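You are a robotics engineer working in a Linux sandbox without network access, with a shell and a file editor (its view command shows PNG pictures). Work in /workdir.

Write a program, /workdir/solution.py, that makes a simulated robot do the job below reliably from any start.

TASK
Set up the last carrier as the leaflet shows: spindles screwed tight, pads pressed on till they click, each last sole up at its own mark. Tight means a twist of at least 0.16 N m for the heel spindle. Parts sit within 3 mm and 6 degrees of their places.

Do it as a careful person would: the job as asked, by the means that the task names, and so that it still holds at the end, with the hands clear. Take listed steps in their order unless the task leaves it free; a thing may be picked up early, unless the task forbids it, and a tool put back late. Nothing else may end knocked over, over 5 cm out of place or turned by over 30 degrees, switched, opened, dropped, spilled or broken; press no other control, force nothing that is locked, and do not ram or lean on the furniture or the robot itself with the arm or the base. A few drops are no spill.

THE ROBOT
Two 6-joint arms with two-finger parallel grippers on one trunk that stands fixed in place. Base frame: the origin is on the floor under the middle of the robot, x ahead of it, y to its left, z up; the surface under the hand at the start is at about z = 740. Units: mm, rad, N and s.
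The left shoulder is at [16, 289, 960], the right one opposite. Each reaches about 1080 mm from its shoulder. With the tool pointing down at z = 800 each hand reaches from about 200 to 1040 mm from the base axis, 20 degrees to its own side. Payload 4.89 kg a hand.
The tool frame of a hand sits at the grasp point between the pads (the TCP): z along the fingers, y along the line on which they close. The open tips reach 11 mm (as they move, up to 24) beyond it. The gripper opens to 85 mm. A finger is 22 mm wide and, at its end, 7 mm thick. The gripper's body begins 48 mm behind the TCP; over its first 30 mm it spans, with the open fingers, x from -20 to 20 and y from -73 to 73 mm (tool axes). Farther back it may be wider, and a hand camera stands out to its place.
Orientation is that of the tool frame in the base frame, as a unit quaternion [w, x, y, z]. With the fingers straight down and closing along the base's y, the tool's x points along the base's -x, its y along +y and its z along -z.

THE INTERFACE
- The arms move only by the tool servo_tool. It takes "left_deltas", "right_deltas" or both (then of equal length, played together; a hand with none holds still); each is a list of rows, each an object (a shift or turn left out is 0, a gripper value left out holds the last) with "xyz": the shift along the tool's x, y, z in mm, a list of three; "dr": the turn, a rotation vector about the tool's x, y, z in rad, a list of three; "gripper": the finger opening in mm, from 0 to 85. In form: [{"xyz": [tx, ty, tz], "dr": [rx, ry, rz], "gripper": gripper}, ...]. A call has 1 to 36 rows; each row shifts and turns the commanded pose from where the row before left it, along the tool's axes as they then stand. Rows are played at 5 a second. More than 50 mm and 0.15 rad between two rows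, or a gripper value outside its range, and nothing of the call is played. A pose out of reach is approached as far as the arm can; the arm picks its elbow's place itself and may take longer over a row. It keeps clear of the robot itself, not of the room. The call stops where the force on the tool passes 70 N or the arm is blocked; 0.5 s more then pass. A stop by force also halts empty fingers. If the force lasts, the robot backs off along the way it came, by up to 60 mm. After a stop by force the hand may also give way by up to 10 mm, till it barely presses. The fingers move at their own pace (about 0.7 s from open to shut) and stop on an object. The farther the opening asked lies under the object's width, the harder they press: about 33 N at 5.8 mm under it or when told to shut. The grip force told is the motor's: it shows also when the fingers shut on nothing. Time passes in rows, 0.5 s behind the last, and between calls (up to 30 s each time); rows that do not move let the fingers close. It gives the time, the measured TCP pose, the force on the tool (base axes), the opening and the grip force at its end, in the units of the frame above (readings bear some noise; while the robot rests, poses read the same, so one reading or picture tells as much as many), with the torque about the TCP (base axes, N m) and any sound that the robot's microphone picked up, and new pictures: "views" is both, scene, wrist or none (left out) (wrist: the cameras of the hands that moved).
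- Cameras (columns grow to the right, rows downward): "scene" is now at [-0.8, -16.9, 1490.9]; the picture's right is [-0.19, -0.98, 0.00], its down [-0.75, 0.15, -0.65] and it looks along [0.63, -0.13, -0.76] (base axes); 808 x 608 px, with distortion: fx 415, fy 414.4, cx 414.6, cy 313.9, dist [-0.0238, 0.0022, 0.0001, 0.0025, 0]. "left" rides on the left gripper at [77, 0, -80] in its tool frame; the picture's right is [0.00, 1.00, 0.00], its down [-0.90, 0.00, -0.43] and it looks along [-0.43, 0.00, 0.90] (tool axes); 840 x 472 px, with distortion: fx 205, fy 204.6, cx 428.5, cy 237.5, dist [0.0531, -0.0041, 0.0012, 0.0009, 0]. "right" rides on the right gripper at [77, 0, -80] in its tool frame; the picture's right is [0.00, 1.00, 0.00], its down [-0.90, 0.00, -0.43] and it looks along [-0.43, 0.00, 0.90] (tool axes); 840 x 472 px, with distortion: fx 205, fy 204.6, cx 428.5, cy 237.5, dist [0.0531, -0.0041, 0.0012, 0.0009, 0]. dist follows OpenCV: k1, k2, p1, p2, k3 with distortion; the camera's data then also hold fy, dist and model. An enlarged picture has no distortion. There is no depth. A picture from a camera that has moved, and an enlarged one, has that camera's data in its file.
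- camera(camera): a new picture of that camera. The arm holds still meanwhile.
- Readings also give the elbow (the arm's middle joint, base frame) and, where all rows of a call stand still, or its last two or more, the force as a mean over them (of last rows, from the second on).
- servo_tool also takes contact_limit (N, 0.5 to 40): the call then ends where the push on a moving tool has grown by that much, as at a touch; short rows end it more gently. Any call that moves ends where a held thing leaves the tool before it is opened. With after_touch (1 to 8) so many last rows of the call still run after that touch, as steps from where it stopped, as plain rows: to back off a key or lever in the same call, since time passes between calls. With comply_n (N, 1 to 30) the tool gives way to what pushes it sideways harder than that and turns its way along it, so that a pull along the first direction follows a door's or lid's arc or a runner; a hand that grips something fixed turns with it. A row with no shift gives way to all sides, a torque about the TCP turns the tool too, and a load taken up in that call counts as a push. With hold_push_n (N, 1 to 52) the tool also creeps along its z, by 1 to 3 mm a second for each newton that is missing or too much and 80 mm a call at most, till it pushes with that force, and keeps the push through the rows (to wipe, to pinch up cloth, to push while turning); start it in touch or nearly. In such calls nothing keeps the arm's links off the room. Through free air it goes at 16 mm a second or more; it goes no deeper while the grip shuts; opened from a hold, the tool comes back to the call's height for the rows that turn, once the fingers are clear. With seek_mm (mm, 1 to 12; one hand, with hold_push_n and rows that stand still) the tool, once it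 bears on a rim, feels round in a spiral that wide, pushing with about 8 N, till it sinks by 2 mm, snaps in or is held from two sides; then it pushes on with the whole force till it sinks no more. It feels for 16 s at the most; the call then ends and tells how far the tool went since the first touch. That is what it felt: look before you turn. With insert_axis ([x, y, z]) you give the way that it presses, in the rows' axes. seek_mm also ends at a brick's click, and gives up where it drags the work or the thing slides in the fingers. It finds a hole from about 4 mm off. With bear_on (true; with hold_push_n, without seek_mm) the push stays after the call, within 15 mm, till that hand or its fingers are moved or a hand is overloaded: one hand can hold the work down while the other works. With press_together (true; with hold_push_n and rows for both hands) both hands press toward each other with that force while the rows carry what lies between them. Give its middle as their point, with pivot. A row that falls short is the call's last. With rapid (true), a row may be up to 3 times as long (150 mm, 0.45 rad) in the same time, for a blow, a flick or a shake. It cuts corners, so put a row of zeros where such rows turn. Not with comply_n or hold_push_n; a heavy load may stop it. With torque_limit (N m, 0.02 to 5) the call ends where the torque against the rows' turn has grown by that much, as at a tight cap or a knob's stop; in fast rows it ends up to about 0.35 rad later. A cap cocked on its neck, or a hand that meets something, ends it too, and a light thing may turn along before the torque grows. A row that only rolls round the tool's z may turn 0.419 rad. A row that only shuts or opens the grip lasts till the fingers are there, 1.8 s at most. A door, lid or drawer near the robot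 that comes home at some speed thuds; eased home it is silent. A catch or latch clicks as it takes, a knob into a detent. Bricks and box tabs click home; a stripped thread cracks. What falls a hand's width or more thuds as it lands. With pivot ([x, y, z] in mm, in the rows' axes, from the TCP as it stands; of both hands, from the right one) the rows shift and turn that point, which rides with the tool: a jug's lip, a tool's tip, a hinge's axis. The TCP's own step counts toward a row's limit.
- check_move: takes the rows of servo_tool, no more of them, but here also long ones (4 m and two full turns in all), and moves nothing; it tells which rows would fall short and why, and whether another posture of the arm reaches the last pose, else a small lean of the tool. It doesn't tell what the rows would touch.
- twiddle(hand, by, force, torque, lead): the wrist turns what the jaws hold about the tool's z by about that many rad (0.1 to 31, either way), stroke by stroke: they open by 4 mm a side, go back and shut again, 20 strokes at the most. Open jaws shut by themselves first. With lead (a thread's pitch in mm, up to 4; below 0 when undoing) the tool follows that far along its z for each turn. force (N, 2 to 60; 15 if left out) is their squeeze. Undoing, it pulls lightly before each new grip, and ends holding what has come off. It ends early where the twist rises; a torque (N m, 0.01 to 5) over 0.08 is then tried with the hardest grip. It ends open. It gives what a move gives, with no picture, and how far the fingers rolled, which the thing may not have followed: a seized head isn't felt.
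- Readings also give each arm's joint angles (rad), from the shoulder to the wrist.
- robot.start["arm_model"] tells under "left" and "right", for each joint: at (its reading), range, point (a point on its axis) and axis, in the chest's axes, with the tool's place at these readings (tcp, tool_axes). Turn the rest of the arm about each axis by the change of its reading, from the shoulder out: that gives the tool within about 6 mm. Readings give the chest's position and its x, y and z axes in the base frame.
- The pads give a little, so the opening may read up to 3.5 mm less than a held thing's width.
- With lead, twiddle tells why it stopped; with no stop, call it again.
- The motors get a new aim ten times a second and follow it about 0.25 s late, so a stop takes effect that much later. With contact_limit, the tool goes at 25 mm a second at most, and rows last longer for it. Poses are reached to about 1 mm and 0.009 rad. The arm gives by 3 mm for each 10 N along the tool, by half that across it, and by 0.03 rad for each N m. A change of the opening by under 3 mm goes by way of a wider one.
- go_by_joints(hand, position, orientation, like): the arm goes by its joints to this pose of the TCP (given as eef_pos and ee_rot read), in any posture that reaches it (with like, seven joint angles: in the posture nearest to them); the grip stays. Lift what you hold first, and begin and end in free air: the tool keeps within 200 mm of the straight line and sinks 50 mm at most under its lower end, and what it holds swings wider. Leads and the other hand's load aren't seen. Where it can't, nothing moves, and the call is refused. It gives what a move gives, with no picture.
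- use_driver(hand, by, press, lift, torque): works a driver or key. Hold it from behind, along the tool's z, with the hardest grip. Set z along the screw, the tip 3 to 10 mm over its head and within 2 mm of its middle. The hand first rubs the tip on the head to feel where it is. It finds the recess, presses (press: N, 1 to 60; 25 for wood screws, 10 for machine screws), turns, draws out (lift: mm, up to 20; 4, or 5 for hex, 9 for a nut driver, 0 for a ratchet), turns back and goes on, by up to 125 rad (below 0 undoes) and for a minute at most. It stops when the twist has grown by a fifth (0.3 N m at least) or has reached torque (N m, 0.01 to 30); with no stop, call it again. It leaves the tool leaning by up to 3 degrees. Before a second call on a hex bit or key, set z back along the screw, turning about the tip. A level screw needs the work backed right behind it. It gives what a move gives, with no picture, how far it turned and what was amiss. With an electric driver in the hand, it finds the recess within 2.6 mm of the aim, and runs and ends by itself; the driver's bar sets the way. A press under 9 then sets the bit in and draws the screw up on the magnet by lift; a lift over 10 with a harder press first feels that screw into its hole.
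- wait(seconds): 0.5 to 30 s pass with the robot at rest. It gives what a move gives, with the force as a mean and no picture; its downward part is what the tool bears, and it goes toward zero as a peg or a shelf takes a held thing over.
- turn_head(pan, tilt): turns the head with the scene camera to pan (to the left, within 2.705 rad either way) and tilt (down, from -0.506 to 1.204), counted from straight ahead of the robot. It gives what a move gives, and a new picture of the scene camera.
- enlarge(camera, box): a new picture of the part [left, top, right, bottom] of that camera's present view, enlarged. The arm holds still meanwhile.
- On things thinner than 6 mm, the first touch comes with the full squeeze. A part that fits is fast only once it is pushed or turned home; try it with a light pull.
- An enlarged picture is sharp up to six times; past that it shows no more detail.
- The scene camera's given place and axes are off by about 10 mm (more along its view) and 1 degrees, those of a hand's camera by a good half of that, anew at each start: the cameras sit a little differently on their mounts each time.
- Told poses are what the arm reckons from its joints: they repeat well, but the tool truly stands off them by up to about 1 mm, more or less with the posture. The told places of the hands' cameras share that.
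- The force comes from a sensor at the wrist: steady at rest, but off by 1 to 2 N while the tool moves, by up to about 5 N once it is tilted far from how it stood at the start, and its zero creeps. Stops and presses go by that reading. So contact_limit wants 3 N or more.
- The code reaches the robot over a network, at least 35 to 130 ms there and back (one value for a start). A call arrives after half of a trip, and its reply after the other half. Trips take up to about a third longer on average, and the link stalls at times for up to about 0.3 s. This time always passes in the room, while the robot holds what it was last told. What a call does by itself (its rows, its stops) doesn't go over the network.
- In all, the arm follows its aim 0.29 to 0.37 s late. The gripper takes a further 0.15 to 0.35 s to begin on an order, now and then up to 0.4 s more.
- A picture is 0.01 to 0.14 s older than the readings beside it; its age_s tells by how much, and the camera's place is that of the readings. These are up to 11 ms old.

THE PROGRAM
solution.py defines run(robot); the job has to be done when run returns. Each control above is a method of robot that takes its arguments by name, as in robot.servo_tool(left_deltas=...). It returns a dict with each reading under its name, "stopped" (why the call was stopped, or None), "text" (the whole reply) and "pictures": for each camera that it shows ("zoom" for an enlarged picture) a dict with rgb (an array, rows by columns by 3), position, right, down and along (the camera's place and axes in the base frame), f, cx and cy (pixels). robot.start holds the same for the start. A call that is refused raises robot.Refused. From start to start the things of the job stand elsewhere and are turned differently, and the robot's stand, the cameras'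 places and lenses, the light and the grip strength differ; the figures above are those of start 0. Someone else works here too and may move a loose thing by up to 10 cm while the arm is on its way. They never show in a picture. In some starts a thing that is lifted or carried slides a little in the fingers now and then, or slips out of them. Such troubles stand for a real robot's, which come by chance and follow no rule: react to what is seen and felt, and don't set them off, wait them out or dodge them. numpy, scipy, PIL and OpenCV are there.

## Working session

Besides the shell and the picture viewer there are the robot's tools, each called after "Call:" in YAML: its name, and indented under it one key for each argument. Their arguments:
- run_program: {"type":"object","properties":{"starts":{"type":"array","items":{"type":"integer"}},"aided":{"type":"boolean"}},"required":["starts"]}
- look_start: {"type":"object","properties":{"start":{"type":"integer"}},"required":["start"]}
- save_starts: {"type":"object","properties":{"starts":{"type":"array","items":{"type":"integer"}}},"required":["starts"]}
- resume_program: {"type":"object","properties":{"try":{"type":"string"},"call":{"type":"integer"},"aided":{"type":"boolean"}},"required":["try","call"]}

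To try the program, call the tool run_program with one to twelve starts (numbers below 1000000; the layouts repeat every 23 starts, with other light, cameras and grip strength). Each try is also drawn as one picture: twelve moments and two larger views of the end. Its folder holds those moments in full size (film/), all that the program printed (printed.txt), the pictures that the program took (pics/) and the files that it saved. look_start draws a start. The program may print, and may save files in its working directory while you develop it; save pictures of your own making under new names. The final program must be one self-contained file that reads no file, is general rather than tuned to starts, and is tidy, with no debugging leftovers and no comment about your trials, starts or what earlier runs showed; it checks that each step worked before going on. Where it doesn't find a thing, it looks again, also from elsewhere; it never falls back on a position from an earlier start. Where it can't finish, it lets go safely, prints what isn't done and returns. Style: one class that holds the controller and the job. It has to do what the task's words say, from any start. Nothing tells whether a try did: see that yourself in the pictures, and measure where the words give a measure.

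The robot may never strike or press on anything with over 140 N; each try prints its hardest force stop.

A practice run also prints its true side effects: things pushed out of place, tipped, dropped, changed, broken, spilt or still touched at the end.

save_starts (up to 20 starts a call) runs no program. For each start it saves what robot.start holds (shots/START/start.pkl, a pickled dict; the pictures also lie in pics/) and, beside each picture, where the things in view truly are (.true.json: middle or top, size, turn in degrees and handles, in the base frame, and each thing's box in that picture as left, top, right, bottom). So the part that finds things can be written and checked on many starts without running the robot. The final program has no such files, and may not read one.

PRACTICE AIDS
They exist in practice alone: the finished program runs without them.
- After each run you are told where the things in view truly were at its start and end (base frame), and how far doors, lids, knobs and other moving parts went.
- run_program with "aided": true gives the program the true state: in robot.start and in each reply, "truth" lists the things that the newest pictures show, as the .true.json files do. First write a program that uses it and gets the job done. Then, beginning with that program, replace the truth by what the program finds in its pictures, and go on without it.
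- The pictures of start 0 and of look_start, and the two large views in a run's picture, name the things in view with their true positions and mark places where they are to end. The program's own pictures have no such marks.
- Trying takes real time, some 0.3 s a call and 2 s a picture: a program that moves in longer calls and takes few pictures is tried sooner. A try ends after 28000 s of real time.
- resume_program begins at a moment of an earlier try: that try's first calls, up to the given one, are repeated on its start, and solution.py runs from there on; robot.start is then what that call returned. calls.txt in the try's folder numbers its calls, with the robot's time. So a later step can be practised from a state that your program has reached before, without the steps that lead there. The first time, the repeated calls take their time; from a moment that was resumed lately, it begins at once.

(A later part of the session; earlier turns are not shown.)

Call:
run_program:
  starts: [2,5,6,11]
  aided: true

```text
start 2: the program ran to its end; ended at 1452 s after 841 calls; force stops 0; side effects: none; picture: runs/022_start2/film.png
truly, at the start (base frame, mm): carrier plate middle [690.0, -68.0, 763.0], turned -135.0 degrees; toe post middle [378.0, -123.0, 799.0], turned -135.0 degrees; left-foot yellow last middle [892.0, 127.0, 779.0], turned -53.0 degrees; toe post middle [335.0, -166.0, 799.0], turned -135.0 degrees; right-foot yellow last middle [403.0, -362.0, 779.0], turned -37.0 degrees; toe post middle [293.0, -208.0, 799.0], turned -135.0 degrees; left-foot blue last middle [984.0, 218.0, 779.0], turned -53.0 degrees; toe post middle [250.0, -250.0, 799.0], turned -135.0 degrees; right-foot blue last middle [496.0, -269.0, 779.0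], turned -37.0 degrees; lot tag middle [561.0, 61.0, 774.0], turned -135.0 degrees; heel spindle middle [873.0, 372.0, 800.0], turned -135.0 degrees; toe pad middle [660.0, 206.0, 757.0], turned 66.0 degrees; heel spindle middle [830.0, 329.0, 800.0], turned -135.0 degrees; toe pad middle [681.0, 148.0, 757.0], turned 176.0 degrees; heel spindle middle [788.0, 287.0, 800.0], turned -135.0 degrees; toe pad middle [536.0, 4.0, 757.0], turned 124.0 degrees
truly, at the end (base frame, mm): carrier plate middle [690.0, -68.0, 763.0], turned -135.0 degrees; toe post middle [377.0, -123.0, 799.0], turned -135.0 degrees; left-foot yellow last middle [891.0, 127.0, 779.0], turned -53.0 degrees; toe post middle [335.0, -166.0, 799.0], turned -135.0 degrees; right-foot yellow last middle [735.0, -45.0, 840.0], turned -47.0 degrees; toe post middle [292.0, -208.0, 799.0], turned -135.0 degrees; left-foot blue last middle [983.0, 219.0, 779.0], turned -53.0 degrees; toe post middle [782.0, -87.0, 791.0], turned -136.0 degrees; right-foot blue last middle [495.0, -269.0, 779.0], turned -37.0 degrees; lot tag middle [620.0, 1.0, 788.0], turned -135.0 degrees; heel spindle middle [872.0, 372.0, 800.0], turned -135.0 degrees; toe pad middle [660.0, 206.0, 757.0], turned 66.0 degrees; heel spindle middle [830.0, 329.0, 800.0], turned -135.0 degrees; toe pad middle [782.0, -87.0, 832.0], turned 129.0 degrees; heel spindle middle [788.0, 287.0, 800.0], turned -135.0 degrees; toe pad middle [536.0, 4.0, 757.0], turned 124.0 degrees
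[step 4 call 291: the tag does not go in]
[step 5 call 387: the last jams on its spindle]
[step 5 call 447: the last does not go on its spindle]
[step 5 call 534: the last does not sit right on its spindle]
[step 5 call 598: the last does not sit right on its spindle]
[step 5 call 680: the last does not sit right on its spindle]
[step 5 call 768: the last does not sit right on its spindle]
[step 5 call 841: the last does not sit right on its spindle]
Traceback (most recent call last):
  File "solution.py", line 2126, in work
    self.attempt(*steps[13][1:])
    ~~~~~~~~~~~~^^^^^^^^^^^^^^^^
  File "solution.py", line 2071, in attempt
    try: super().attempt(guard(bring), guard(finish))
         ~~~~~~~~~~~~~~~^^^^^^^^^^^^^^^^^^^^^^^^^^^^^
  File "solution.py", line 1967, in attempt
    return finish(part)
  File "solution.py", line 2066, in g
    try: return f(*a)
                ~^^^^
  File "solution.py", line 1903, in seat_last
    raise RuntimeError('the last does not sit right on its spindle')
RuntimeError: the last does not sit right on its spindle

clock 1452 wall 1957

start 5: the program ran to its end; ended at 1276 s after 729 calls; force stops 0; side effects: none; picture: runs/022_start5/film.png
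truly, at the start (base frame, mm): carrier plate middle [797.0, -104.0, 763.0], turned -135.0 degrees; toe post middle [484.0, -158.0, 799.0], turned -135.0 degrees; left-foot yellow last middle [998.0, 91.0, 779.0], turned -53.0 degrees; toe post middle [441.0, -201.0, 799.0], turned -135.0 degrees; right-foot yellow last middle [509.0, -397.0, 779.0], turned -37.0 degrees; toe post middle [399.0, -243.0, 799.0], turned -135.0 degrees; left-foot blue last middle [1090.0, 183.0, 779.0], turned -53.0 degrees; toe post middle [356.0, -286.0, 799.0], turned -135.0 degrees; right-foot blue last middle [602.0, -305.0, 779.0], turned -37.0 degrees; lot tag middle [668.0, 25.0, 774.0], turned -135.0 degrees; heel spindle middle [979.0, 336.0, 800.0], turned -135.0 degrees; toe pad middle [809.0, 134.0, 757.0], turned -81.0 degrees; heel spindle middle [936.0, 294.0, 800.0], turned -135.0 degrees; toe pad middle [737.0, 96.0, 757.0], turned -97.0 degrees; heel spindle middle [894.0, 252.0, 800.0], turned -135.0 degrees; toe pad middle [557.0, -48.0, 757.0], turned -128.0 degrees
truly, at the end (base frame, mm): carrier plate middle [796.0, -104.0, 763.0], turned -135.0 degrees; toe post middle [888.0, -122.0, 791.0], turned -136.0 degrees; left-foot yellow last middle [998.0, 92.0, 779.0], turned -53.0 degrees; toe post middle [441.0, -201.0, 799.0], turned -135.0 degrees; right-foot yellow last middle [843.0, -77.0, 840.0], turned -45.0 degrees; toe post middle [399.0, -243.0, 799.0], turned -135.0 degrees; left-foot blue last middle [1089.0, 183.0, 779.0], turned -53.0 degrees; toe post middle [356.0, -286.0, 799.0], turned -135.0 degrees; right-foot blue last middle [601.0, -305.0, 779.0], turned -37.0 degrees; lot tag middle [726.0, -35.0, 788.0], turned -135.0 degrees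; heel spindle middle [979.0, 336.0, 800.0], turned -135.0 degrees; toe pad middle [809.0, 134.0, 757.0], turned -81.0 degrees; heel spindle middle [936.0, 294.0, 800.0], turned -135.0 degrees; toe pad middle [888.0, -122.0, 832.0], turned -112.0 degrees; heel spindle middle [894.0, 252.0, 800.0], turned -135.0 degrees; toe pad middle [557.0, -48.0, 757.0], turned -128.0 degrees
clock 1276 wall 1750

start 6: the program ran to its end; ended at 1714 s after 931 calls; force stops 0; side effects: none; picture: runs/022_start6/film.png
truly, at the start (base frame, mm): carrier plate middle [761.0, -68.0, 763.0], turned -135.0 degrees; toe post middle [448.0, -123.0, 799.0], turned -135.0 degrees; left-foot yellow last middle [963.0, 127.0, 779.0], turned -53.0 degrees; toe post middle [406.0, -166.0, 799.0], turned -135.0 degrees; right-foot yellow last middle [474.0, -362.0, 779.0], turned -37.0 degrees; toe post middle [363.0, -208.0, 799.0], turned -135.0 degrees; left-foot blue last middle [1054.0, 218.0, 779.0], turned -53.0 degrees; toe post middle [321.0, -250.0, 799.0], turned -135.0 degrees; right-foot blue last middle [566.0, -269.0, 779.0], turned -37.0 degrees; lot tag middle [632.0, 61.0, 774.0], turned -135.0 degrees; heel spindle middle [943.0, 372.0, 800.0], turned -135.0 degrees; toe pad middle [726.0, 193.0, 757.0], turned -138.0 degrees; heel spindle middle [901.0, 329.0, 800.0], turned -135.0 degrees; toe pad middle [694.0, 155.0, 757.0], turned 127.0 degrees; heel spindle middle [858.0, 287.0, 800.0], turned -135.0 degrees; toe pad middle [525.0, -11.0, 757.0], turned 170.0 degrees
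truly, at the end (base frame, mm): carrier plate middle [761.0, -68.0, 763.0], turned -135.0 degrees; toe post middle [853.0, -86.0, 791.0], turned -149.0 degrees; left-foot yellow last middle [962.0, 127.0, 779.0], turned -53.0 degrees; toe post middle [405.0, -165.0, 799.0], turned -135.0 degrees; right-foot yellow last middle [807.0, -43.0, 840.0], turned -45.0 degrees; toe post middle [363.0, -208.0, 799.0], turned -135.0 degrees; left-foot blue last middle [1054.0, 219.0, 779.0], turned -53.0 degrees; toe post middle [321.0, -250.0, 799.0], turned -135.0 degrees; right-foot blue last middle [566.0, -269.0, 779.0], turned -37.0 degrees; lot tag middle [691.0, 2.0, 788.0], turned -135.0 degrees; heel spindle middle [943.0, 372.0, 800.0], turned -135.0 degrees; toe pad middle [726.0, 193.0, 757.0], turned -138.0 degrees; heel spindle middle [901.0, 329.0, 800.0], turned -135.0 degrees; toe pad middle [853.0, -86.0, 832.0], turned 112.0 degrees; heel spindle middle [858.0, 287.0, 800.0], turned -135.0 degrees; toe pad middle [525.0, -11.0, 757.0], turned 170.0 degrees
[step 4 call 300: the tag does not go in]
[step 4 call 368: the tag does not go in]
clock 1714 wall 2247

start 11: the program ran to its end; ended at 1303 s after 781 calls; force stops 0; side effects: none; picture: runs/022_start11/film.png
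truly, at the start (base frame, mm): carrier plate middle [726.0, -104.0, 763.0], turned -135.0 degrees; toe post middle [413.0, -158.0, 799.0], turned -135.0 degrees; left-foot yellow last middle [927.0, 91.0, 779.0], turned -53.0 degrees; toe post middle [370.0, -201.0, 799.0], turned -135.0 degrees; right-foot yellow last middle [439.0, -397.0, 779.0], turned -37.0 degrees; toe post middle [328.0, -243.0, 799.0], turned -135.0 degrees; left-foot blue last middle [1019.0, 183.0, 779.0], turned -53.0 degrees; toe post middle [286.0, -286.0, 799.0], turned -135.0 degrees; right-foot blue last middle [531.0, -305.0, 779.0], turned -37.0 degrees; lot tag middle [597.0, 25.0, 774.0], turned -135.0 degrees; heel spindle middle [908.0, 336.0, 800.0], turned -135.0 degrees; toe pad middle [764.0, 148.0, 757.0], turned -2.0 degrees; heel spindle middle [866.0, 294.0, 800.0], turned -135.0 degrees; toe pad middle [711.0, 120.0, 757.0], turned -168.0 degrees; heel spindle middle [823.0, 252.0, 800.0], turned -135.0 degrees; toe pad middle [540.0, -11.0, 757.0], turned -40.0 degrees
truly, at the end (base frame, mm): carrier plate middle [726.0, -104.0, 763.0], turned -135.0 degrees; toe post middle [818.0, -122.0, 791.0], turned -141.0 degrees; left-foot yellow last middle [927.0, 92.0, 779.0], turned -53.0 degrees; toe post middle [370.0, -202.0, 799.0], turned -135.0 degrees; right-foot yellow last middle [769.0, -81.0, 840.0], turned -48.0 degrees; toe post middle [328.0, -243.0, 799.0], turned -135.0 degrees; left-foot blue last middle [1018.0, 183.0, 779.0], turned -53.0 degrees; toe post middle [286.0, -286.0, 799.0], turned -135.0 degrees; right-foot blue last middle [530.0, -304.0, 779.0], turned -37.0 degrees; lot tag middle [656.0, -34.0, 788.0], turned -135.0 degrees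; heel spindle middle [908.0, 336.0, 800.0], turned -135.0 degrees; toe pad middle [764.0, 148.0, 757.0], turned -2.0 degrees; heel spindle middle [865.0, 294.0, 800.0], turned -135.0 degrees; toe pad middle [818.0, -122.0, 832.0], turned 170.0 degrees; heel spindle middle [823.0, 252.0, 800.0], turned -135.0 degrees; toe pad middle [539.0, -11.0, 757.0], turned -40.0 degrees
Traceback (most recent call last):
  File "solution.py", line 2128, in work
    self.lasts()
    ~~~~~~~~~~^^
  File "solution.py", line 2113, in lasts
    self.seat_last(last); self.log('EXP done', self.truth_of('last', last.seat[:3, 3]))
    ~~~~~~~~~~~~~~^^^^^^
  File "solution.py", line 1903, in seat_last
    raise RuntimeError('the last does not sit right on its spindle')
RuntimeError: the last does not sit right on its spindle

clock 1303 wall 1881
```

```bash
cd /workdir && ls && wc -l src/*.py && cat build.sh && cat lg && ls dev runs | head -120
```

```text
__pycache__
build.sh
dev
job.py
k0.py
layout.py
lg
mont.py
pics
runs
shots
solution.py
src
start0
   319 src/p0_head.py
   293 src/p1_motion.py
   159 src/p2_vision.py
   119 src/p3_fit.py
   209 src/p4_survey.py
   507 src/p5_parts.py
   305 src/p6_lasts.py
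    97 src/p7_job.py
     3 src/p9_end.py
  2011 total
#!/bin/bash
cd /workdir; cat src/p*.py > job.py
if [ -n "$1" ]; then cat job.py dev/wrap.py "$@" > solution.py; else cp job.py solution.py; fi
python3 -m py_compile solution.py && wc -l solution.py
#!/usr/bin/env python3
import sys,re
run,a,b=sys.argv[1],int(sys.argv[2]),int(sys.argv[3]); pat=sys.argv[4] if len(sys.argv)>4 else ''; mom=len(sys.argv)>5
n=0
for l in open(f'/workdir/runs/{run}/log.txt'):
    m=re.match(r'\s*[\d.]+ (\d+) ',l)
    if m: n=int(m.group(1))
    if not a<=n<=b or not re.match(r'\s*[\d.]+ ',l): continue
    if pat.startswith('!'):
        if re.search(pat[1:],l): continue
    elif pat and not re.search(pat,l): continue
    l=re.sub(r'^\s*[\d.]+ ','',l.rstrip()); l=re.sub(r'\w+/(\w+/\w+) ',r'\1 ',l)
    l=re.sub(r'stopped in row (\d+) \(\w+ hand\): the force on the tool changed by as much as was asked.*?(?=heard|the \w+ tool went|$)',r'TOUCH\1 ',l)
    l=re.sub(r", 'insert_axis': \[.*?\]",'',l); l=l.replace("'contact_limit': ",'')
    if not mom: l=re.sub(r' M \[.*?\]','',l)
    l=re.sub(r'(-?\d+\.\d\d+)(?=[^\]]*\] F)',lambda m:f'{float(m.group(1)):.1f}',l)
    l=re.sub(r'-0\.(?=[ \]])','0',l); l=re.sub(r'(\d)\.(?=[ \]])',r'\1',l); l=re.sub(r' +',' ',l).replace('[ ','[').replace(' ]',']')
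    print(l[:260])
dev:
a1.py
a10.py
a11.py
a2.py
a3.py
a4.py
a5.py
a6.py
a7.py
a8.py
a9.py
an.py
b1.py
b2.py
b3.py
b4.py
b5.py
c1.py
c2.py
c3.py
c4.py
cal.py
cal004.pkl
cal005.pkl
d1.py
d2.py
d3.py
d4.py
d5.py
d6.py
dry.py
e1.py
e2.py
e3.py
e4.py
e5.py
e6.py
ed.py
f1.py
f2.py
f3.py
f4.py
f5.py
fitlast.py
hull.pkl
hull2.pkl
lastmasks.pkl
lastmodel.pkl
lastviews.pkl
lib.py
s2.py
t0.py
t1.py
t10.py
t11.py
t2.py
t3.py
t4.py
t5.py
t6.py
t7.py
t8.py
t9.py
u.py
v1.py
v2.py
v3.py
v4.py
v5.py
wrap.py

runs:
002_start1
003_start1
004_start2
005_start2
006_start2
007_start2
008_start2
009_start2
009_start3
009_start6
009_start8
010_start2
010_start3
010_start6
010_start8
011_start0
011_start3
011_start7
011_start9
012_start0
012_start33
012_start7
012_start9
013_start0
013_start3
013_start7
014_start0
014_start2
014_start3
014_start7
015_start3
016_start3
017_start2
018_start2
019_start0
019_start1
019_start10
019_start2
019_start3
019_start5
019_start7
019_start9
020_start2
021_start1
021_start10
021_start11
021_start2
```

```bash
cd /workdir && cat src/p0_head.py src/p1_motion.py
```

```text
"""Sets up the last carrier: spindles, posts, pads, lot tag and lasts, in the leaflet's order.

Lengths are in mm, angles in rad, poses are 4 x 4 matrices. The work frame is the plate as it
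was first found: x along the row of marks, y from the spindles to the posts, z up from its top.
"""
import itertools
from functools import partial
from types import SimpleNamespace as Record

import cv2
import numpy as np
from scipy.interpolate import CubicSpline, PchipInterpolator
from scipy.optimize import least_squares
from scipy.spatial import KDTree
from scipy.spatial.distance import cdist
from scipy.spatial.transform import Rotation

EX, EY, UP = np.eye(3)
HANDS = ('left', 'right')
OTHER = {'left': 'right', 'right': 'left'}
SIDE = {'left': 1, 'right': -1}
STILL = {'xyz': [0, 0, 0]}

# The right arm; the left one is its mirror image.
ARM_ROOT = np.array([60., -420., 960.])
UPPER_ARM, FOREARM, ARM_OFFSET, WRIST, HAND = 425., 392., 134., 100., 242.
TOOL_AT_ZERO = np.array([[-1., 0, 0], [0, 0, 1], [0, 1, 0]])
JOINT_LOW = np.array([-2.8, -1.5, 0.12, -1.05, 0.3, -3.0])
JOINT_HIGH = np.array([2.8, 1.8, 2.68, 4.6, 2.85, 3.0])
LINK_RADII = np.tile([95., 95., 85., 80., 80., 60.], 8)

# The carrier.
PLATE_LEVEL = 761.
PLATE_HALF = np.array([205., 107.5])
MAT, TABLE = -12., -21.
MAT_EDGES = np.array([[-470., -222.], [470., 130.]])
BENCH = np.array([[-520., -270.], [520., 170.]])
TABLE_TOP = np.array([[-560., -280.], [560., 280.]])
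COLUMNS = (-156., -52., 52., 156.)
SPINDLE_ROW, POST_ROW, MARK_ROW = -52.5, 78.5, -90.
HOLES = np.array([[x, y, 0.] for y in (SPINDLE_ROW, POST_ROW) for x in COLUMNS])
SLOT, SLOT_TOP = np.array([0., -99.7, 0.]), 16.
RACK_TOP, HOLDER_TOP = 8., 2.
LEAFLET = (220., 180., 260.)

# Colours as hue, its range and the least saturation.
TINTS = {'red': (3, 10, 0.42), 'orange': (19, 5, 0.55), 'yellow': (51, 11.5, 0.3), 'blue': (213, 16, 0.23)}

# The small parts. profile: (radius, height) over the seat; share: the least part of its picture that
# has its colour; stub: radius and length under the seat; depth: how far it goes in; stored: the
# seat's height at the start; pinch: the height at which it is gripped, and how far beyond the TCP;
# rim: how far beside its opening it stands firm; push: the force that sets it in.
KINDS = {
    'spindle': Record(profile=[(12.3, 0), (14, 2), (14, 26), (12.3, 28), (5.4, 28), (5.4, 69), (3.7, 72)],
                      colour='yellow', share=0.12, stub=(5., 10.), depth=10., stored=RACK_TOP,
                      pinch=(16., 14.), width=28., opening=42., rim=7., push=9.),
    'post': Record(profile=[(10, 0), (10, 63), (4, 63), (4, 69.5), (2.7, 71)],
                   colour=None, stub=(5., 11.), depth=11., stored=RACK_TOP,
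                   pinch=(36., 8.), width=20., opening=36., rim=7., push=9.),
    'pad': Record(profile=[(15, 0), (15, 11.8), (10, 14.2), (4, 15.8)],
                  colour='red', share=0.7, stub=(15., 0.), depth=8., stored=MAT,
                  pinch=(8., 18.), width=30., opening=44., push=10.),
    'tag': Record(profile=[(1, 0), (1, 34)], section=(20, 2),
                  colour='orange', share=0.35, stub=(1., 12.), depth=12., stored=HOLDER_TOP,
                  pinch=(22., 12.), width=4., opening=22., rim=4.5, push=4.),
    'hole': Record(profile=[(5.4, -0.1), (5.4, 0)], colour=None),
    'plate': Record(profile=[(1, -0.1), (1, 0)], section=PLATE_HALF, colour=None),
    'slot': Record(profile=[(1, 0), (1, SLOT_TOP)], section=(25, 7), colour=None)}
LEANS = (0, 0.12, -0.12, 0.25, -0.25, 0.4, -0.4, 0.55, -0.55, 0.7, -0.7, 0.85, -0.85, 1.)
AROUND = np.arange(24) * np.pi / 12
PITCH = 1.5
UPRIGHT, RIGID = (3, 3, 0.01, 0.001, 0.001, 0.001), (0.1, 0.1, 0.1, 0.001, 0.001, 0.001)

# Sections of the larger right last, x from heel to toe and z from sole to thimble: x, z of sole
# and crest, y of sole and crest, and the half widths at the shares of the height in LAST_LEVELS.
LAST_LEVELS = np.array([0, .1, .28, .5, .72, .9, 1])
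LAST_SECTIONS = np.array([
    [-114.5, -26.5, -14.4, -1.4, -1.8, 3.8, 5.2, 7.4, 6.3, 2.4, 1.0, 0.3],
    [-112.5, -35.9, -2.8, -1.7, -1.9, 7.5, 9.1, 11.5, 11.1, 8.0, 4.3, 0.3],
    [-107.5, -46.1, 15.4, -1.4, -1.9, 14.1, 17.0, 19.2, 17.8, 12.9, 7.0, 0.3],
    [-98.5, -48.1, 36.5, -0.5, -1.6, 21.7, 24.1, 23.0, 19.0, 14.0, 8.7, 4.7],
    [-84.5, -48.7, 44.9, -0.3, -1.7, 24.7, 27.4, 26.9, 20.7, 14.9, 11.4, 8.5],
    [-66.5, -46.9, 48.6, -0.1, -0.9, 25.8, 28.4, 28.4, 23.2, 16.7, 12.0, 9.6],
    [-48.5, -43.7, 50.2, 0.0, 0.6, 25.8, 28.4, 28.8, 24.2, 18.0, 13.2, 10.0],
    [-30.5, -41.3, 48.9, 0.1, 2.3, 26.3, 29.4, 29.5, 25.0, 18.5, 13.9, 9.8],
    [-12.5, -42.2, 35.8, 0.1, 3.6, 28.1, 31.6, 31.4, 27.6, 19.4, 13.1, 9.5],
    [5.5, -45.1, 16.1, 0.0, 4.3, 32.8, 35.7, 35.9, 31.4, 22.2, 15.2, 9.5],
    [23.5, -48.1, 1.9, -0.1, 4.1, 37.3, 39.5, 40.2, 36.1, 27.2, 18.8, 12.1],
    [41.5, -46.1, -3.2, 0.4, 4.8, 38.6, 41.8, 41.3, 39.0, 32.1, 24.2, 15.8],
    [61.5, -37.1, -3.5, 2.3, 6.4, 37.0, 39.1, 39.0, 37.1, 33.1, 27.4, 20.6],
    [81.5, -24.7, -0.1, 4.5, 8.0, 33.3, 34.7, 34.8, 33.4, 31.2, 28.4, 23.5],
    [99.5, -13.5, 5.1, 6.5, 9.0, 29.4, 30.7, 30.5, 29.5, 27.9, 26.5, 23.7],
    [110.5, -4.3, 6.9, 7.9, 9.5, 27.2, 27.2, 26.7, 25.9, 24.8, 22.9, 20.8],
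    [114.5, 0.2, 3.1, 8.5, 9.7, 19.9, 19.9, 19.9, 19.5, 18.8, 18.0, 17.4]])
LAST_SCALE = {'blue': np.ones(3), 'yellow': np.array([223 / 229, 84 / 85, 1])}
THIMBLE, HEEL = np.array([-71., 0.6, 49.]), np.array([-93., 0., -48.3])
BALANCE, LAST_SEAT, SOLE_OPENING = -15., 30., 76.
LYING_HEIGHT, LYING_PITCH, LYING_ROLL = 30.4, 0.112, 0.21
LAST_SPOTS = tuple(itertools.product((-380, -330, -290, 290, 330, 380), (-40, 10)))


def unit(v):
    return np.asarray(v, float) / np.linalg.norm(v)


def rot(v):
    return cv2.Rodrigues(np.array(v, float))[0]


def rotvec(R):
    return Rotation.from_matrix(R[:3, :3]).as_rotvec()


def pose(R=None, p=(0, 0, 0)):
    T = np.eye(4)
    T[:3, :3] = np.eye(3) if R is None else R
    T[:3, 3] = p
    return T


def twist(x):
    """The pose that shifts by x[:3] and turns by the rotation vector x[3:]."""
    return pose(rot(x[3:6]), x[:3])


def inv(T):
    return pose(T[:3, :3].T, -T[:3, :3].T @ T[:3, 3])


def apply(T, points):
    return np.asarray(points, float) @ T[:3, :3].T + T[:3, 3]


def shifted(T, by):
    return pose(T[:3, :3], T[:3, 3] + by)


def heading(v):
    return np.arctan2(v[1], v[0])


def level(angle):
    return np.array([np.cos(angle), np.sin(angle), 0.])


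def downward(p, yaw, lean=0.):
    """A tool pointing down whose camera looks toward yaw; lean tips the fingers that way."""
    return pose(rot(yaw * UP) @ rot((np.pi - lean) * EY), p)


def tilt(T):
    """The tool's angle from pointing straight down."""
    return np.arccos(np.clip(-T[2, 2], -1, 1))


def finger_reach(opening):
    """How far the finger tips stand beyond the TCP."""
    return min(24., np.sqrt(57 ** 2 - max(0, opening / 2 - 5) ** 2) - 32)


def hand_boxes(opening):
    """The hand as boxes (low corner, high corner) in the tool frame."""
    g, e = opening / 2, finger_reach(opening)
    finger = np.array([[[-11, g, e - 8], [11, g + 8, e]], [[-12, g, e - 38], [12, g + 15, e - 8]],
                       [[-20, g + 4, -48], [20, g + 36, e - 38]],
                       [[-20, g / 2 + 6, -48], [20, g + 6, e / 2 - 46]]])
    body = [[[-20, -73, -78], [20, 73, -48]], [[-58, -45, -120], [40, 45, -74]],
            [[-50, -50, -300], [50, 50, -120]], [[38, -18, -112], [97, 18, -62]]]
    return np.concatenate([finger, np.sort(finger * [1, -1, 1], axis=1), body])


def corners(boxes):
    picks = np.array(list(itertools.product((0, 1), repeat=3)))
    return np.asarray(boxes, float)[:, picks, [0, 1, 2]].reshape(-1, 3)


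def outside(points, low, high):
    """How far points lie beyond a rectangle in x or y; below 0 inside it."""
    points = np.asarray(points)[..., :2]
    return np.maximum(low - points, points - high).max(-1)


def cheapest(options):
    return min(options, key=lambda option: option[0], default=(np.inf, None, None, None))


def block(half_x, half_y, low, high, step=6.):
    """Points that fill an upright block."""
    spans = ((-half_x, half_x), (-half_y, half_y), (low, high))
    axes = [np.linspace(a, b, int((b - a) / step) + 2) for a, b in spans]
    return np.stack(np.meshgrid(*axes), -1).reshape(-1, 3)


def filled(boxes, step):
    return np.concatenate([block(*(high - low)[:2] / 2, low[2], high[2], step) + (low + high) * [0.5, 0.5, 0]
                           for low, high in boxes])


def lathe(profile, section=None):
    """Rings of points on a turned part, or on a block with these half sizes."""
    if section is None:
        loop = np.array([level(angle)[:2] for angle in np.arange(48) * np.pi / 24])
    else:
        turns = np.array([[1, -1], [1, 1], [-1, 1], [-1, -1], [1, -1]]) * section
        loop = np.concatenate([np.linspace(a, b, int(np.abs(b - a).max() / 3) + 1, endpoint=False)
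                               for a, b in zip(turns, turns[1:])])
    steps = [np.linspace(a, b, int(np.abs(np.subtract(b, a)).max() / 4) + 1, endpoint=False)
             for a, b in zip(profile, profile[1:])]
    return np.array([np.c_[r * loop, np.full(len(loop), z)] for r, z in np.vstack(steps + [profile[-1]])])


def last_rings(scale):
    """Rings of points on a last, from heel to toe."""
    count, levels = len(LAST_SECTIONS), len(LAST_LEVELS)
    along = np.linspace(0, count - 1, 4 * count - 3)
    x = PchipInterpolator(np.arange(count), LAST_SECTIONS[:, 0])(along)[:, None]
    table = CubicSpline(np.arange(count), LAST_SECTIONS[:, 1:], bc_type='natural')(along)
    spread = CubicSpline(np.arange(levels), np.eye(levels), bc_type='natural')(np.arange(2 * levels - 1) / 2)
    share = spread @ LAST_LEVELS
    z = table[:, :1] + (table[:, 1:2] - table[:, :1]) * share
    y = table[:, 2:3] + (table[:, 3:4] - table[:, 2:3]) * share
    one, two = (np.stack([x + 0 * z, y + s * table[:, 4:] @ spread.T, z], -1) for s in (1, -1))
    crest = np.linspace(one[:, -1], two[:, -1], 5, axis=1)[:, 1:-1]
    sole = np.linspace(two[:, 0], one[:, 0], 10, axis=1)[:, 1:-1]
    return np.concatenate([one, crest, two[:, ::-1], sole], 1) * scale


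def edges_of(rings):
    """The edges of the surface through the rings, each with the normals of its two faces."""
    caps = [np.broadcast_to(ring.mean(0), (1,) + ring.shape) for ring in (rings[0], rings[-1])]
    here = np.concatenate([caps[0], rings, caps[1]])
    ahead = np.roll(here, -1, 1)
    normals = np.cross(ahead[:-1] - here[1:], ahead[1:] - here[:-1])
    normals *= np.sign((normals * (here[1:] - rings.mean((0, 1)))).sum())
    normals /= np.linalg.norm(normals, axis=2, keepdims=True)
    around = here[1:-1], ahead[1:-1], normals[:-1], normals[1:], here[2:]
    along = here[:-1], here[1:], np.roll(normals, 1, 1), normals, ahead[1:]
    a, b, one, two, beyond = (np.concatenate([x, y]).reshape(-1, 3) for x, y in zip(around, along))
    sharp = (one * two).sum(1) < np.where(np.maximum(one[:, 2], two[:, 2]) > 0.999, 0.9, 0.5)
    keep = ~sharp | ((one * (beyond - a)).sum(1) < 0)
    return Record(at=(a + b)[keep] / 2, run=(b - a)[keep], one=one[keep], two=two[keep], sharp=sharp[keep])


def new_part(kind, T, colour=None, foot=None):
    if kind == 'last':
        size = LAST_SCALE[colour] * [1, 1 if foot == 'R' else -1, 1]
        rings = last_rings(size)
        part = Record(colour=colour, share=0.45, foot=foot, thimble=THIMBLE * size,
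                      stub=(0., 0.), depth=42., width=56., opening=85.)
    else:
        part = Record(**vars(KINDS[kind]))
        rings = lathe(part.profile, getattr(part, 'section', None))
    radius, length = getattr(part, 'stub', (0, 0))
    stub = [lathe([(radius, -length), (radius, 0)], getattr(part, 'section', None))] if length else []
    whole = np.concatenate([piece[:-1] if kind == 'tag' else piece for piece in stub] + [rings])
    vars(part).update(kind=kind, pose=T, rings=whole, edges=edges_of(rings), bare=edges_of(whole),
                      middle=(rings.min((0, 1)) + rings.max((0, 1))) / 2, placed=False, lost=False, source=None)
    return part


def skin(part, T):
    return apply(T, part.rings.reshape(-1, 3))


def moved(part, T):
    """A copy of the part at another pose."""
    return Record(**{**vars(part), 'pose': T})


def fallen(part):
    return part.kind != 'last' and abs(part.pose[2, 2]) < 0.6


def lying(p, yaw, side):
    """A last on the mat with its toe toward yaw and its thimble to the left (1) or right (-1)."""
    R = rot(yaw * UP) @ rot(-LYING_PITCH * EY) @ rot(-side * (np.pi / 2 + LYING_ROLL) * EX)
    return pose(R, [p[0], p[1], MAT + LYING_HEIGHT])


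def project(view, points):
    local = apply(inv(view.pose), points)
    return view.centre + view.f * local[..., :2] / np.maximum(local[..., 2:], 1.)


def on_plane(view, pixels, z):
    """Where the rays through these pixels meet the height z."""
    flat = (np.asarray(pixels, float) - view.centre) / view.f
    rays = np.concatenate([flat, np.ones_like(flat[..., :1])], -1) @ view.pose[:3, :3].T
    return view.pose[:3, 3] + rays * (z - view.pose[2, 3]) / np.minimum(rays[..., 2:], -1e-3)


def sample(image, pixels):
    """The image at a grid of pixels; NaN outside it."""
    pixels = np.clip(pixels, -10, 9999).astype(np.float32)
    return cv2.remap(image, pixels[..., 0], pixels[..., 1], cv2.INTER_LINEAR, borderValue=(np.nan,) * 3)


def tint(rgb, colour):
    """How surely each pixel has that colour, from 0 to 1."""
    hue, spread, least = TINTS[colour]
    hsv = cv2.cvtColor(np.nan_to_num(rgb).astype(np.float32).reshape(-1, 1, 3), cv2.COLOR_RGB2HSV)
    h, s, v = np.moveaxis(hsv.reshape(rgb.shape), -1, 0)
    fits = np.minimum((spread - np.abs((h - hue + 180) % 360 - 180)) / 4, (s - least) / 0.12)
    return np.clip(np.minimum(fits, (v - 25) / 15) + 0.5, 0, 1)


def grid(low, high, step, z=0.):
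    x, y = np.meshgrid(np.arange(low[0], high[0] + 1e-6, step), np.arange(low[1], high[1] + 1e-6, step))
    return np.stack([x, y, np.full_like(x, z, float)], -1)


def blobs(mask, least=1):
    """The connected parts of a mask, the largest first."""
    count, labels, stats, centres = cv2.connectedComponentsWithStats(mask.astype(np.uint8))
    found = [Record(index=i, labels=labels, area=stats[i, 4], box=stats[i, :4], centre=centres[i])
             for i in range(1, count) if stats[i, 4] >= least]
    return sorted(found, key=lambda blob: -blob.area)


class LastCarrierJob:
    """The controller of both arms and the job."""

    def __init__(self, robot):
        self.robot = robot
        self.state = dict(robot.start)
        self.lenses = dict(robot.start['pictures'])
        self.frame = {name: pose(p=PLATE_LEVEL * UP) for name in self.lenses}
        self.mount = {hand: inv(self.frame[hand] @ self.tcp(hand)) @ self.told_pose(self.lenses[hand])
                      for hand in HANDS}
        self.mount_error = {name: np.eye(4) for name in self.lenses}
        self.gains = {name: np.ones(3, np.float32) for name in self.lenses}
< truncated lines 332-333 >
...= None
        self.parts = [new_part(kind, np.eye(4)) for kind in ('pad', 'spindle', 'post') * 4 + ('tag',)]
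        self.parts += [new_part('last', np.eye(4), colour, 'R') for colour in LAST_SCALE for _ in 'LR']
        for part in self.parts:
            part.lost = True
        self.fixtures = []
        self.visited = []
        self.sounds = ''
        self.troubles = []
        self.plate_checked = False
        self.mishaps = (RuntimeError, ValueError, robot.Refused)

    # ---------------------------------------------------------------- readings and kinematics

    def call(self, control, **arguments):
        reply = getattr(self.robot, control)(**arguments)
        self.state.update(reply)
        self.sounds += ''.join(reply['text'].split('heard')[1:])
        return reply

    def tcp(self, hand):
        w, x, y, z = self.state[hand + '_ee_rot']
        told = pose(Rotation.from_quat([x, y, z, w]).as_matrix(), self.state[hand + '_eef_pos'])
        return inv(self.frame[hand]) @ told

    def opening(self, hand):
        return self.state[hand + '_opening']

    def root(self, hand):
        return apply(inv(self.frame[hand]), ARM_ROOT * [1, -SIDE[hand], 1])

    def joints(self, hand, T, margin=0.):
        """The joint angles of a tool pose, or None unless they are within range by the margin."""
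        mirror = np.diag([1., -SIDE[hand], 1, 1])
        T = mirror @ self.frame[hand] @ T @ mirror
        x, y, z = T[:3, 3] - HAND * T[:3, 2] - ARM_ROOT
        radius = max(np.hypot(x, y), ARM_OFFSET)
        swing = np.arctan2(y, x) - np.arcsin(ARM_OFFSET / radius)
        R = rot(-swing * UP) @ T[:3, :3] @ TOOL_AT_ZERO.T
        pitch = np.arctan2(-R[0, 1], -R[2, 1])
        out, rise = np.sqrt(radius ** 2 - ARM_OFFSET ** 2) - WRIST * np.cos(pitch), z + WRIST * np.sin(pitch)
        bend = np.clip((out ** 2 + rise ** 2 - UPPER_ARM ** 2 - FOREARM ** 2) / (2 * UPPER_ARM * FOREARM), -1, 1)
        elbow = np.arccos(bend)
        shoulder = np.arctan2(out, rise) - np.arctan2(FOREARM * np.sin(elbow), UPPER_ARM + FOREARM * bend)
        q = np.array([swing, shoulder, elbow, (shoulder + elbow - pitch + 1.3) % (2 * np.pi) - 1.3,
                      np.arccos(np.clip(R[1, 1], -1, 1)), np.arctan2(-R[1, 0], R[1, 2])])
        room = min((q - JOINT_LOW).min(), (JOINT_HIGH - q).min(), (radius - ARM_OFFSET - 30) / 100)
        return q if room > margin else None

    def arm(self, hand, q):
        """The tool pose at these joint angles, and the arm as a chain of points."""
        pitch, swing = q[1] + q[2] - q[3], rot(q[0] * UP)
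        R = swing @ rot(pitch * EY) @ rot(-q[4] * EX) @ rot(q[5] * EY) @ TOOL_AT_ZERO
        elbow = UPPER_ARM * rot(q[1] * EY)[:, 2]
        wrist = elbow + FOREARM * rot((q[1] + q[2]) * EY)[:, 2]
        aside = ARM_OFFSET * EY
        chain = np.array([aside, elbow + aside, elbow, wrist, wrist + aside,
                          wrist + aside + WRIST * rot(pitch * EY)[:, 0]]) @ swing.T + ARM_ROOT
        mirror = np.diag([1., -SIDE[hand], 1, 1])
        into = inv(self.frame[hand]) @ mirror
        tool = into @ pose(R, chain[-1] + HAND * R[:, 2]) @ mirror
        chain = np.vstack([apply(into, chain), apply(tool, -110 * UP)])
        return tool, np.linspace(chain[:-1], chain[1:], 8).reshape(-1, 3)

    def links(self, hand, T):
        return self.arm(hand, self.joints(hand, T, -np.inf))[1]

    def reachable(self, hand, *poses, margin=0.02):
        return all(self.joints(hand, T, margin) is not None for T in poses)

    # ---------------------------------------------------------------- clearance

    def holder(self, part):
        return next((hand for hand in HANDS if self.load[hand] is part), None)

    def resting(self, *without):
        """The parts that are known to be on the bench."""
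        return [part for part in self.parts
                if not (part.lost or self.holder(part) or any(part is other for other in without))]

    def floor(self, points):
        """The height of the plate, the mat or the table under the points."""
        on_plate = outside(apply(inv(self.plate), points), -PLATE_HALF, PLATE_HALF) < 2
        return np.where(on_plate, 0, np.where(outside(points, *MAT_EDGES) < 2, MAT, TABLE))

    def obstacles(self, *without):
        """Points on everything known to stand on the bench."""
        if self.plate is None:
            return np.zeros((0, 3))
        loose = [skin(part, part.pose)[::3] for part in self.resting(*without)]
        rim = block(*PLATE_HALF, 0, 0, 10)
        rim = rim[(np.abs(rim[:, :2]) > PLATE_HALF - 1).any(1)]
        slot = block(25, 7, 0, SLOT_TOP) + SLOT
        leaflet = block(LEAFLET[0], 0, 0, LEAFLET[2], 18)
        leaflet[:, 1] = LEAFLET[1] + 0.3 * leaflet[:, 2]
        return np.concatenate(loose + self.fixtures + [apply(self.plate, rim), apply(self.plate, slot), leaflet])

    def clearance(self, poses, boxes, points):
        """The least distance between boxes that ride with the tool and the points; 30 at the most."""
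        least, tips = 30., corners(boxes)
        for T in poses:
            hull = apply(T, tips)
            near = points[((points > hull.min(0) - least) & (points < hull.max(0) + least)).all(1)]
            if len(near):
                local = apply(inv(T), near)[:, None]
                beyond = np.maximum(boxes[:, 0] - local, local - boxes[:, 1])
                gaps = np.linalg.norm(beyond.clip(0), axis=2) + beyond.max(2).clip(None, 0)
                least = min(least, gaps.min())
        return least

    def headroom(self, T, boxes):
        """How far the boxes' lowest corner is above the floor."""
        hull = apply(T, corners(boxes))
        return (hull[:, 2] - self.floor(hull)).min()

    def arm_room(self, hand, poses, points):
        """The least room between the arm's links and the bench with the things on it; 30 at the most."""
        chain = np.concatenate([self.links(hand, T)[LINK_RADII > 60] for T in poses])
        low = chain[(chain[:, 2] < 230) & (outside(chain, *BENCH) < 300)]
        return min(cdist(low, points).min(initial=100), low[:, 2].min(initial=100) - TABLE) - 70

    def arms_apart(self, hand, poses):
        """The least room between this arm at these poses and the other, with their hands and loads."""
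        def body(side, T, shape):
            return np.vstack([self.links(side, T), apply(T, shape)]), np.r_[LINK_RADII, np.full(len(shape), 18)]

        own, other = (filled(self.swept_boxes(side, self.opening(side)), 40) for side in (hand, OTHER[hand]))
        beside, reach = body(OTHER[hand], self.tcp(OTHER[hand]), other)
        return min((cdist(points, beside) - radii[:, None] - reach).min()
                   for points, radii in (body(hand, T, own) for T in poses))

    def swept_boxes(self, hand, opening):
        boxes = hand_boxes(opening)
        if self.load[hand] is None:
            return boxes
        pieces = np.array_split(apply(self.load[hand].in_hand, self.load[hand].rings), 4)
        return np.concatenate([boxes, [[piece.min((0, 1)), piece.max((0, 1))] for piece in pieces]])

    # ---------------------------------------------------------------- motion

    def servo(self, hand, rows, **limits):
        """Plays rows, as many calls as it takes, up to the first stop."""
        for first in range(0, len(rows), 36):
            reply = self.call('servo_tool', **{hand + '_deltas': rows[first:first + 36]}, **limits)
            if reply['stopped']:
                break
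        return reply

    @staticmethod
    def rows(poses, step, turn):
        """Rows along straight lines through the poses."""
        rows = []
        for A, B in zip(poses, poses[1:]):
            shift, spin = B[:3, 3] - A[:3, 3], rotvec(inv(A) @ B)
            count = max(1, int(np.ceil(max(np.linalg.norm(shift) / step, np.linalg.norm(spin) / turn))))
            for i in range(count):
                axes = A[:3, :3] @ rot(spin * i / count)
                rows.append({'xyz': (shift @ axes / count).tolist(), 'dr': (spin / count).tolist()})
        return rows

    def move(self, hand, *poses, step=45., turn=0.14, grip=None):
        """Goes through free air along straight lines, and comes to rest."""
        rows = self.rows((self.tcp(hand),) + poses, step, turn) + [STILL, STILL]
        if grip is not None:
            rows[0]['gripper'] = grip
        reply = self.servo(hand, rows)
        if reply['stopped']:
            raise RuntimeError(f'the {hand} arm was stopped: {reply["stopped"]}')
        if np.linalg.norm(self.tcp(hand)[:3, 3] - poses[-1][:3, 3]) > 12:
            raise RuntimeError(f'the {hand} arm did not get to its goal')

    def feel(self, hand, goal, force, step=5.):
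        """Goes straight toward the goal and tells whether a touch ended the way."""
        reply = self.servo(hand, self.rows((self.tcp(hand), goal), step, 0.05), contact_limit=force)
        if reply['stopped'] and 'as much as was asked' not in reply['stopped']:
            raise RuntimeError(f'the {hand} arm was stopped: {reply["stopped"]}')
        return bool(reply['stopped'])

    def force(self, hand):
        """The force on the resting tool."""
        return self.servo(hand, [STILL] * 3)[hand + '_contact_force'] @ self.frame[hand][:3, :3]

    def fingers(self, hand, opening):
        self.servo(hand, [{'gripper': float(np.clip(opening, 0, 85))}, STILL])
        return self.opening(hand)

    def raised(self, hand, T, height, inward=0):
        """The pose lifted to that height, drawn toward the shoulder as far as the reach needs."""
        T = shifted(T, max(0, height - T[2, 3]) * UP)
        toward = unit((self.root(hand) - T[:3, 3]) * [1, 1, 0])
        poses = (shifted(T, pull * toward) for pull in range(inward, inward + 200, 10))
        return next((T for T in poses if self.reachable(hand, T, margin=0)), None)

    def swing(self, hand, A, B, step, turn):
        """Poses on the way from A to B along which every joint turns evenly."""
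        start, end = self.joints(hand, A, -np.inf), self.joints(hand, B, -np.inf)
        dense = [self.arm(hand, q)[0] for q in np.linspace(start, end, 81)]
        cost = np.cumsum([0] + [max(np.linalg.norm(b[:3, 3] - a[:3, 3]) / step,
                                    np.linalg.norm(rotvec(inv(a) @ b)) / turn) + 1e-6
                                for a, b in zip(dense, dense[1:])])
        shares = np.interp(np.linspace(0, cost[-1], int(cost[-1] * 1.05) + 2), cost, np.linspace(0, 1, 81))
        return dense, [self.arm(hand, start + (end - start) * share)[0] for share in shares[1:]]

    def travel(self, hand, goal, grip=None, step=45., turn=0.14):
        """Takes the hand to a pose in free air, as directly as the bench and the other arm allow."""
        if not self.reachable(hand, goal, margin=-0.05):
            raise RuntimeError(f'the {hand} arm cannot reach its goal')
        start, points, alone = self.tcp(hand), self.obstacles(), self.parked(OTHER[hand])
        boxes = self.swept_boxes(hand, max(self.opening(hand), grip or 0))
        measures = [] if self.plate is None else [
            lambda poses: min(self.headroom(T, boxes) for T in poses),
            lambda poses: self.clearance(poses, boxes, points),
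            lambda poses: self.arm_room(hand, poses[::3], points) + 10]
        ends = [shifted(T, rise * UP) for T in (start, goal) for rise in range(0, 120, 10)]
        needs = [(measure, min(15, measure(ends) - 1.5)) for measure in measures]
        if not alone:
            needs.append((lambda poses: self.arms_apart(hand, poses[::3]),
                          min(0, self.arms_apart(hand, [start, goal]) - 5)))
        pulls, ways = (0,) if alone else (0, 120, 240), []
        for lift, first, second in sorted(itertools.product(range(0, 400, 25), pulls, pulls), key=sum):
            height = min(start[2, 3], goal[2, 3]) + lift
            A, B = self.raised(hand, start, height, first), self.raised(hand, goal, height, second)
            if A is None or B is None:
                continue
            dense, way = self.swing(hand, A, B, step, turn)
            for T, end in ((A, start), (B, goal)):
                dense += [shifted(end, share * (T - end)[:3, 3]) for share in np.linspace(0, 1, 18)]
            if all(measure(dense) >= least for measure, least in needs):
                up, down = ([] if np.allclose(T, end, atol=0.5) else [T] for T, end in ((A, start), (goal, B)))
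                ways.append(up + way + down)
                if self.feasible(hand, ways[-1]):
                    ways = ways[-1:]
                    break
                if len(ways) == 20:
                    break
        if not ways:
            raise RuntimeError(f'no free way for the {hand} arm')
        self.move(hand, *ways[0], step=step, turn=turn, grip=grip)

    def feasible(self, hand, poses):
        """Whether the robot finds the way through the poses within its reach and clear of its own body."""
        poses = poses[::-1 - (len(poses) - 1) // 36][::-1]
        rows = self.rows([self.tcp(hand)] + poses, np.inf, np.inf)
        try:
            return 'fall short' not in self.robot.check_move(**{hand + '_deltas': rows})['text']
        except self.robot.Refused:
            return False

    def rise(self, hand, by, step=30.):
        """Lifts the hand straight up, as far as that or its reach."""
        T = self.tcp(hand)
        heights = [height for height in np.linspace(0, by, 9) if self.reachable(hand, shifted(T, height * UP), margin=-0.05)]
        self.move(hand, shifted(T, max(heights, default=0) * UP), step=step)

    def strain(self, hand, *poses, other=None):
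        """How awkward these poses are for the arm; infinite if out of reach or too near the other arm."""
        joints = [self.joints(hand, T, 0.04) for T in poses]
        if any(q is None for q in joints):
            return np.inf
        beside = self.links(OTHER[hand], self.parking_pose(OTHER[hand]) if other is None else other)
        if (cdist(self.links(hand, poses[0]), beside) < LINK_RADII + LINK_RADII[:, None]).any():
            return np.inf
        margin = np.minimum(joints - JOINT_LOW, JOINT_HIGH - joints).min()
        return max(0, 0.35 - margin) + 0.01 * np.abs(joints[0] - self.joints(hand, self.tcp(hand), -np.inf)).sum()

    def parking_pose(self, hand):
        """A pose out to the arm's own side, away from the bench."""
        for swing in SIDE[hand] * np.arange(0.5, 2.3, 0.25):
            spot = ARM_ROOT * [1, -SIDE[hand], 1] + (370 if self.plate is None else 470) * level(swing) + 160 * UP
            T = inv(self.frame[hand]) @ downward(spot, swing)
            if self.plate is None or outside(T[:3, 3], *BENCH) > 150 and T[1, 3] < BENCH[1, 1] + 30:
                break
        return T

    def parked(self, hand):
        return np.linalg.norm((self.tcp(hand) - self.parking_pose(hand))[:3, 3]) < 10

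    def park(self, hand):
        if not self.parked(hand):
            self.travel(hand, self.parking_pose(hand))
```

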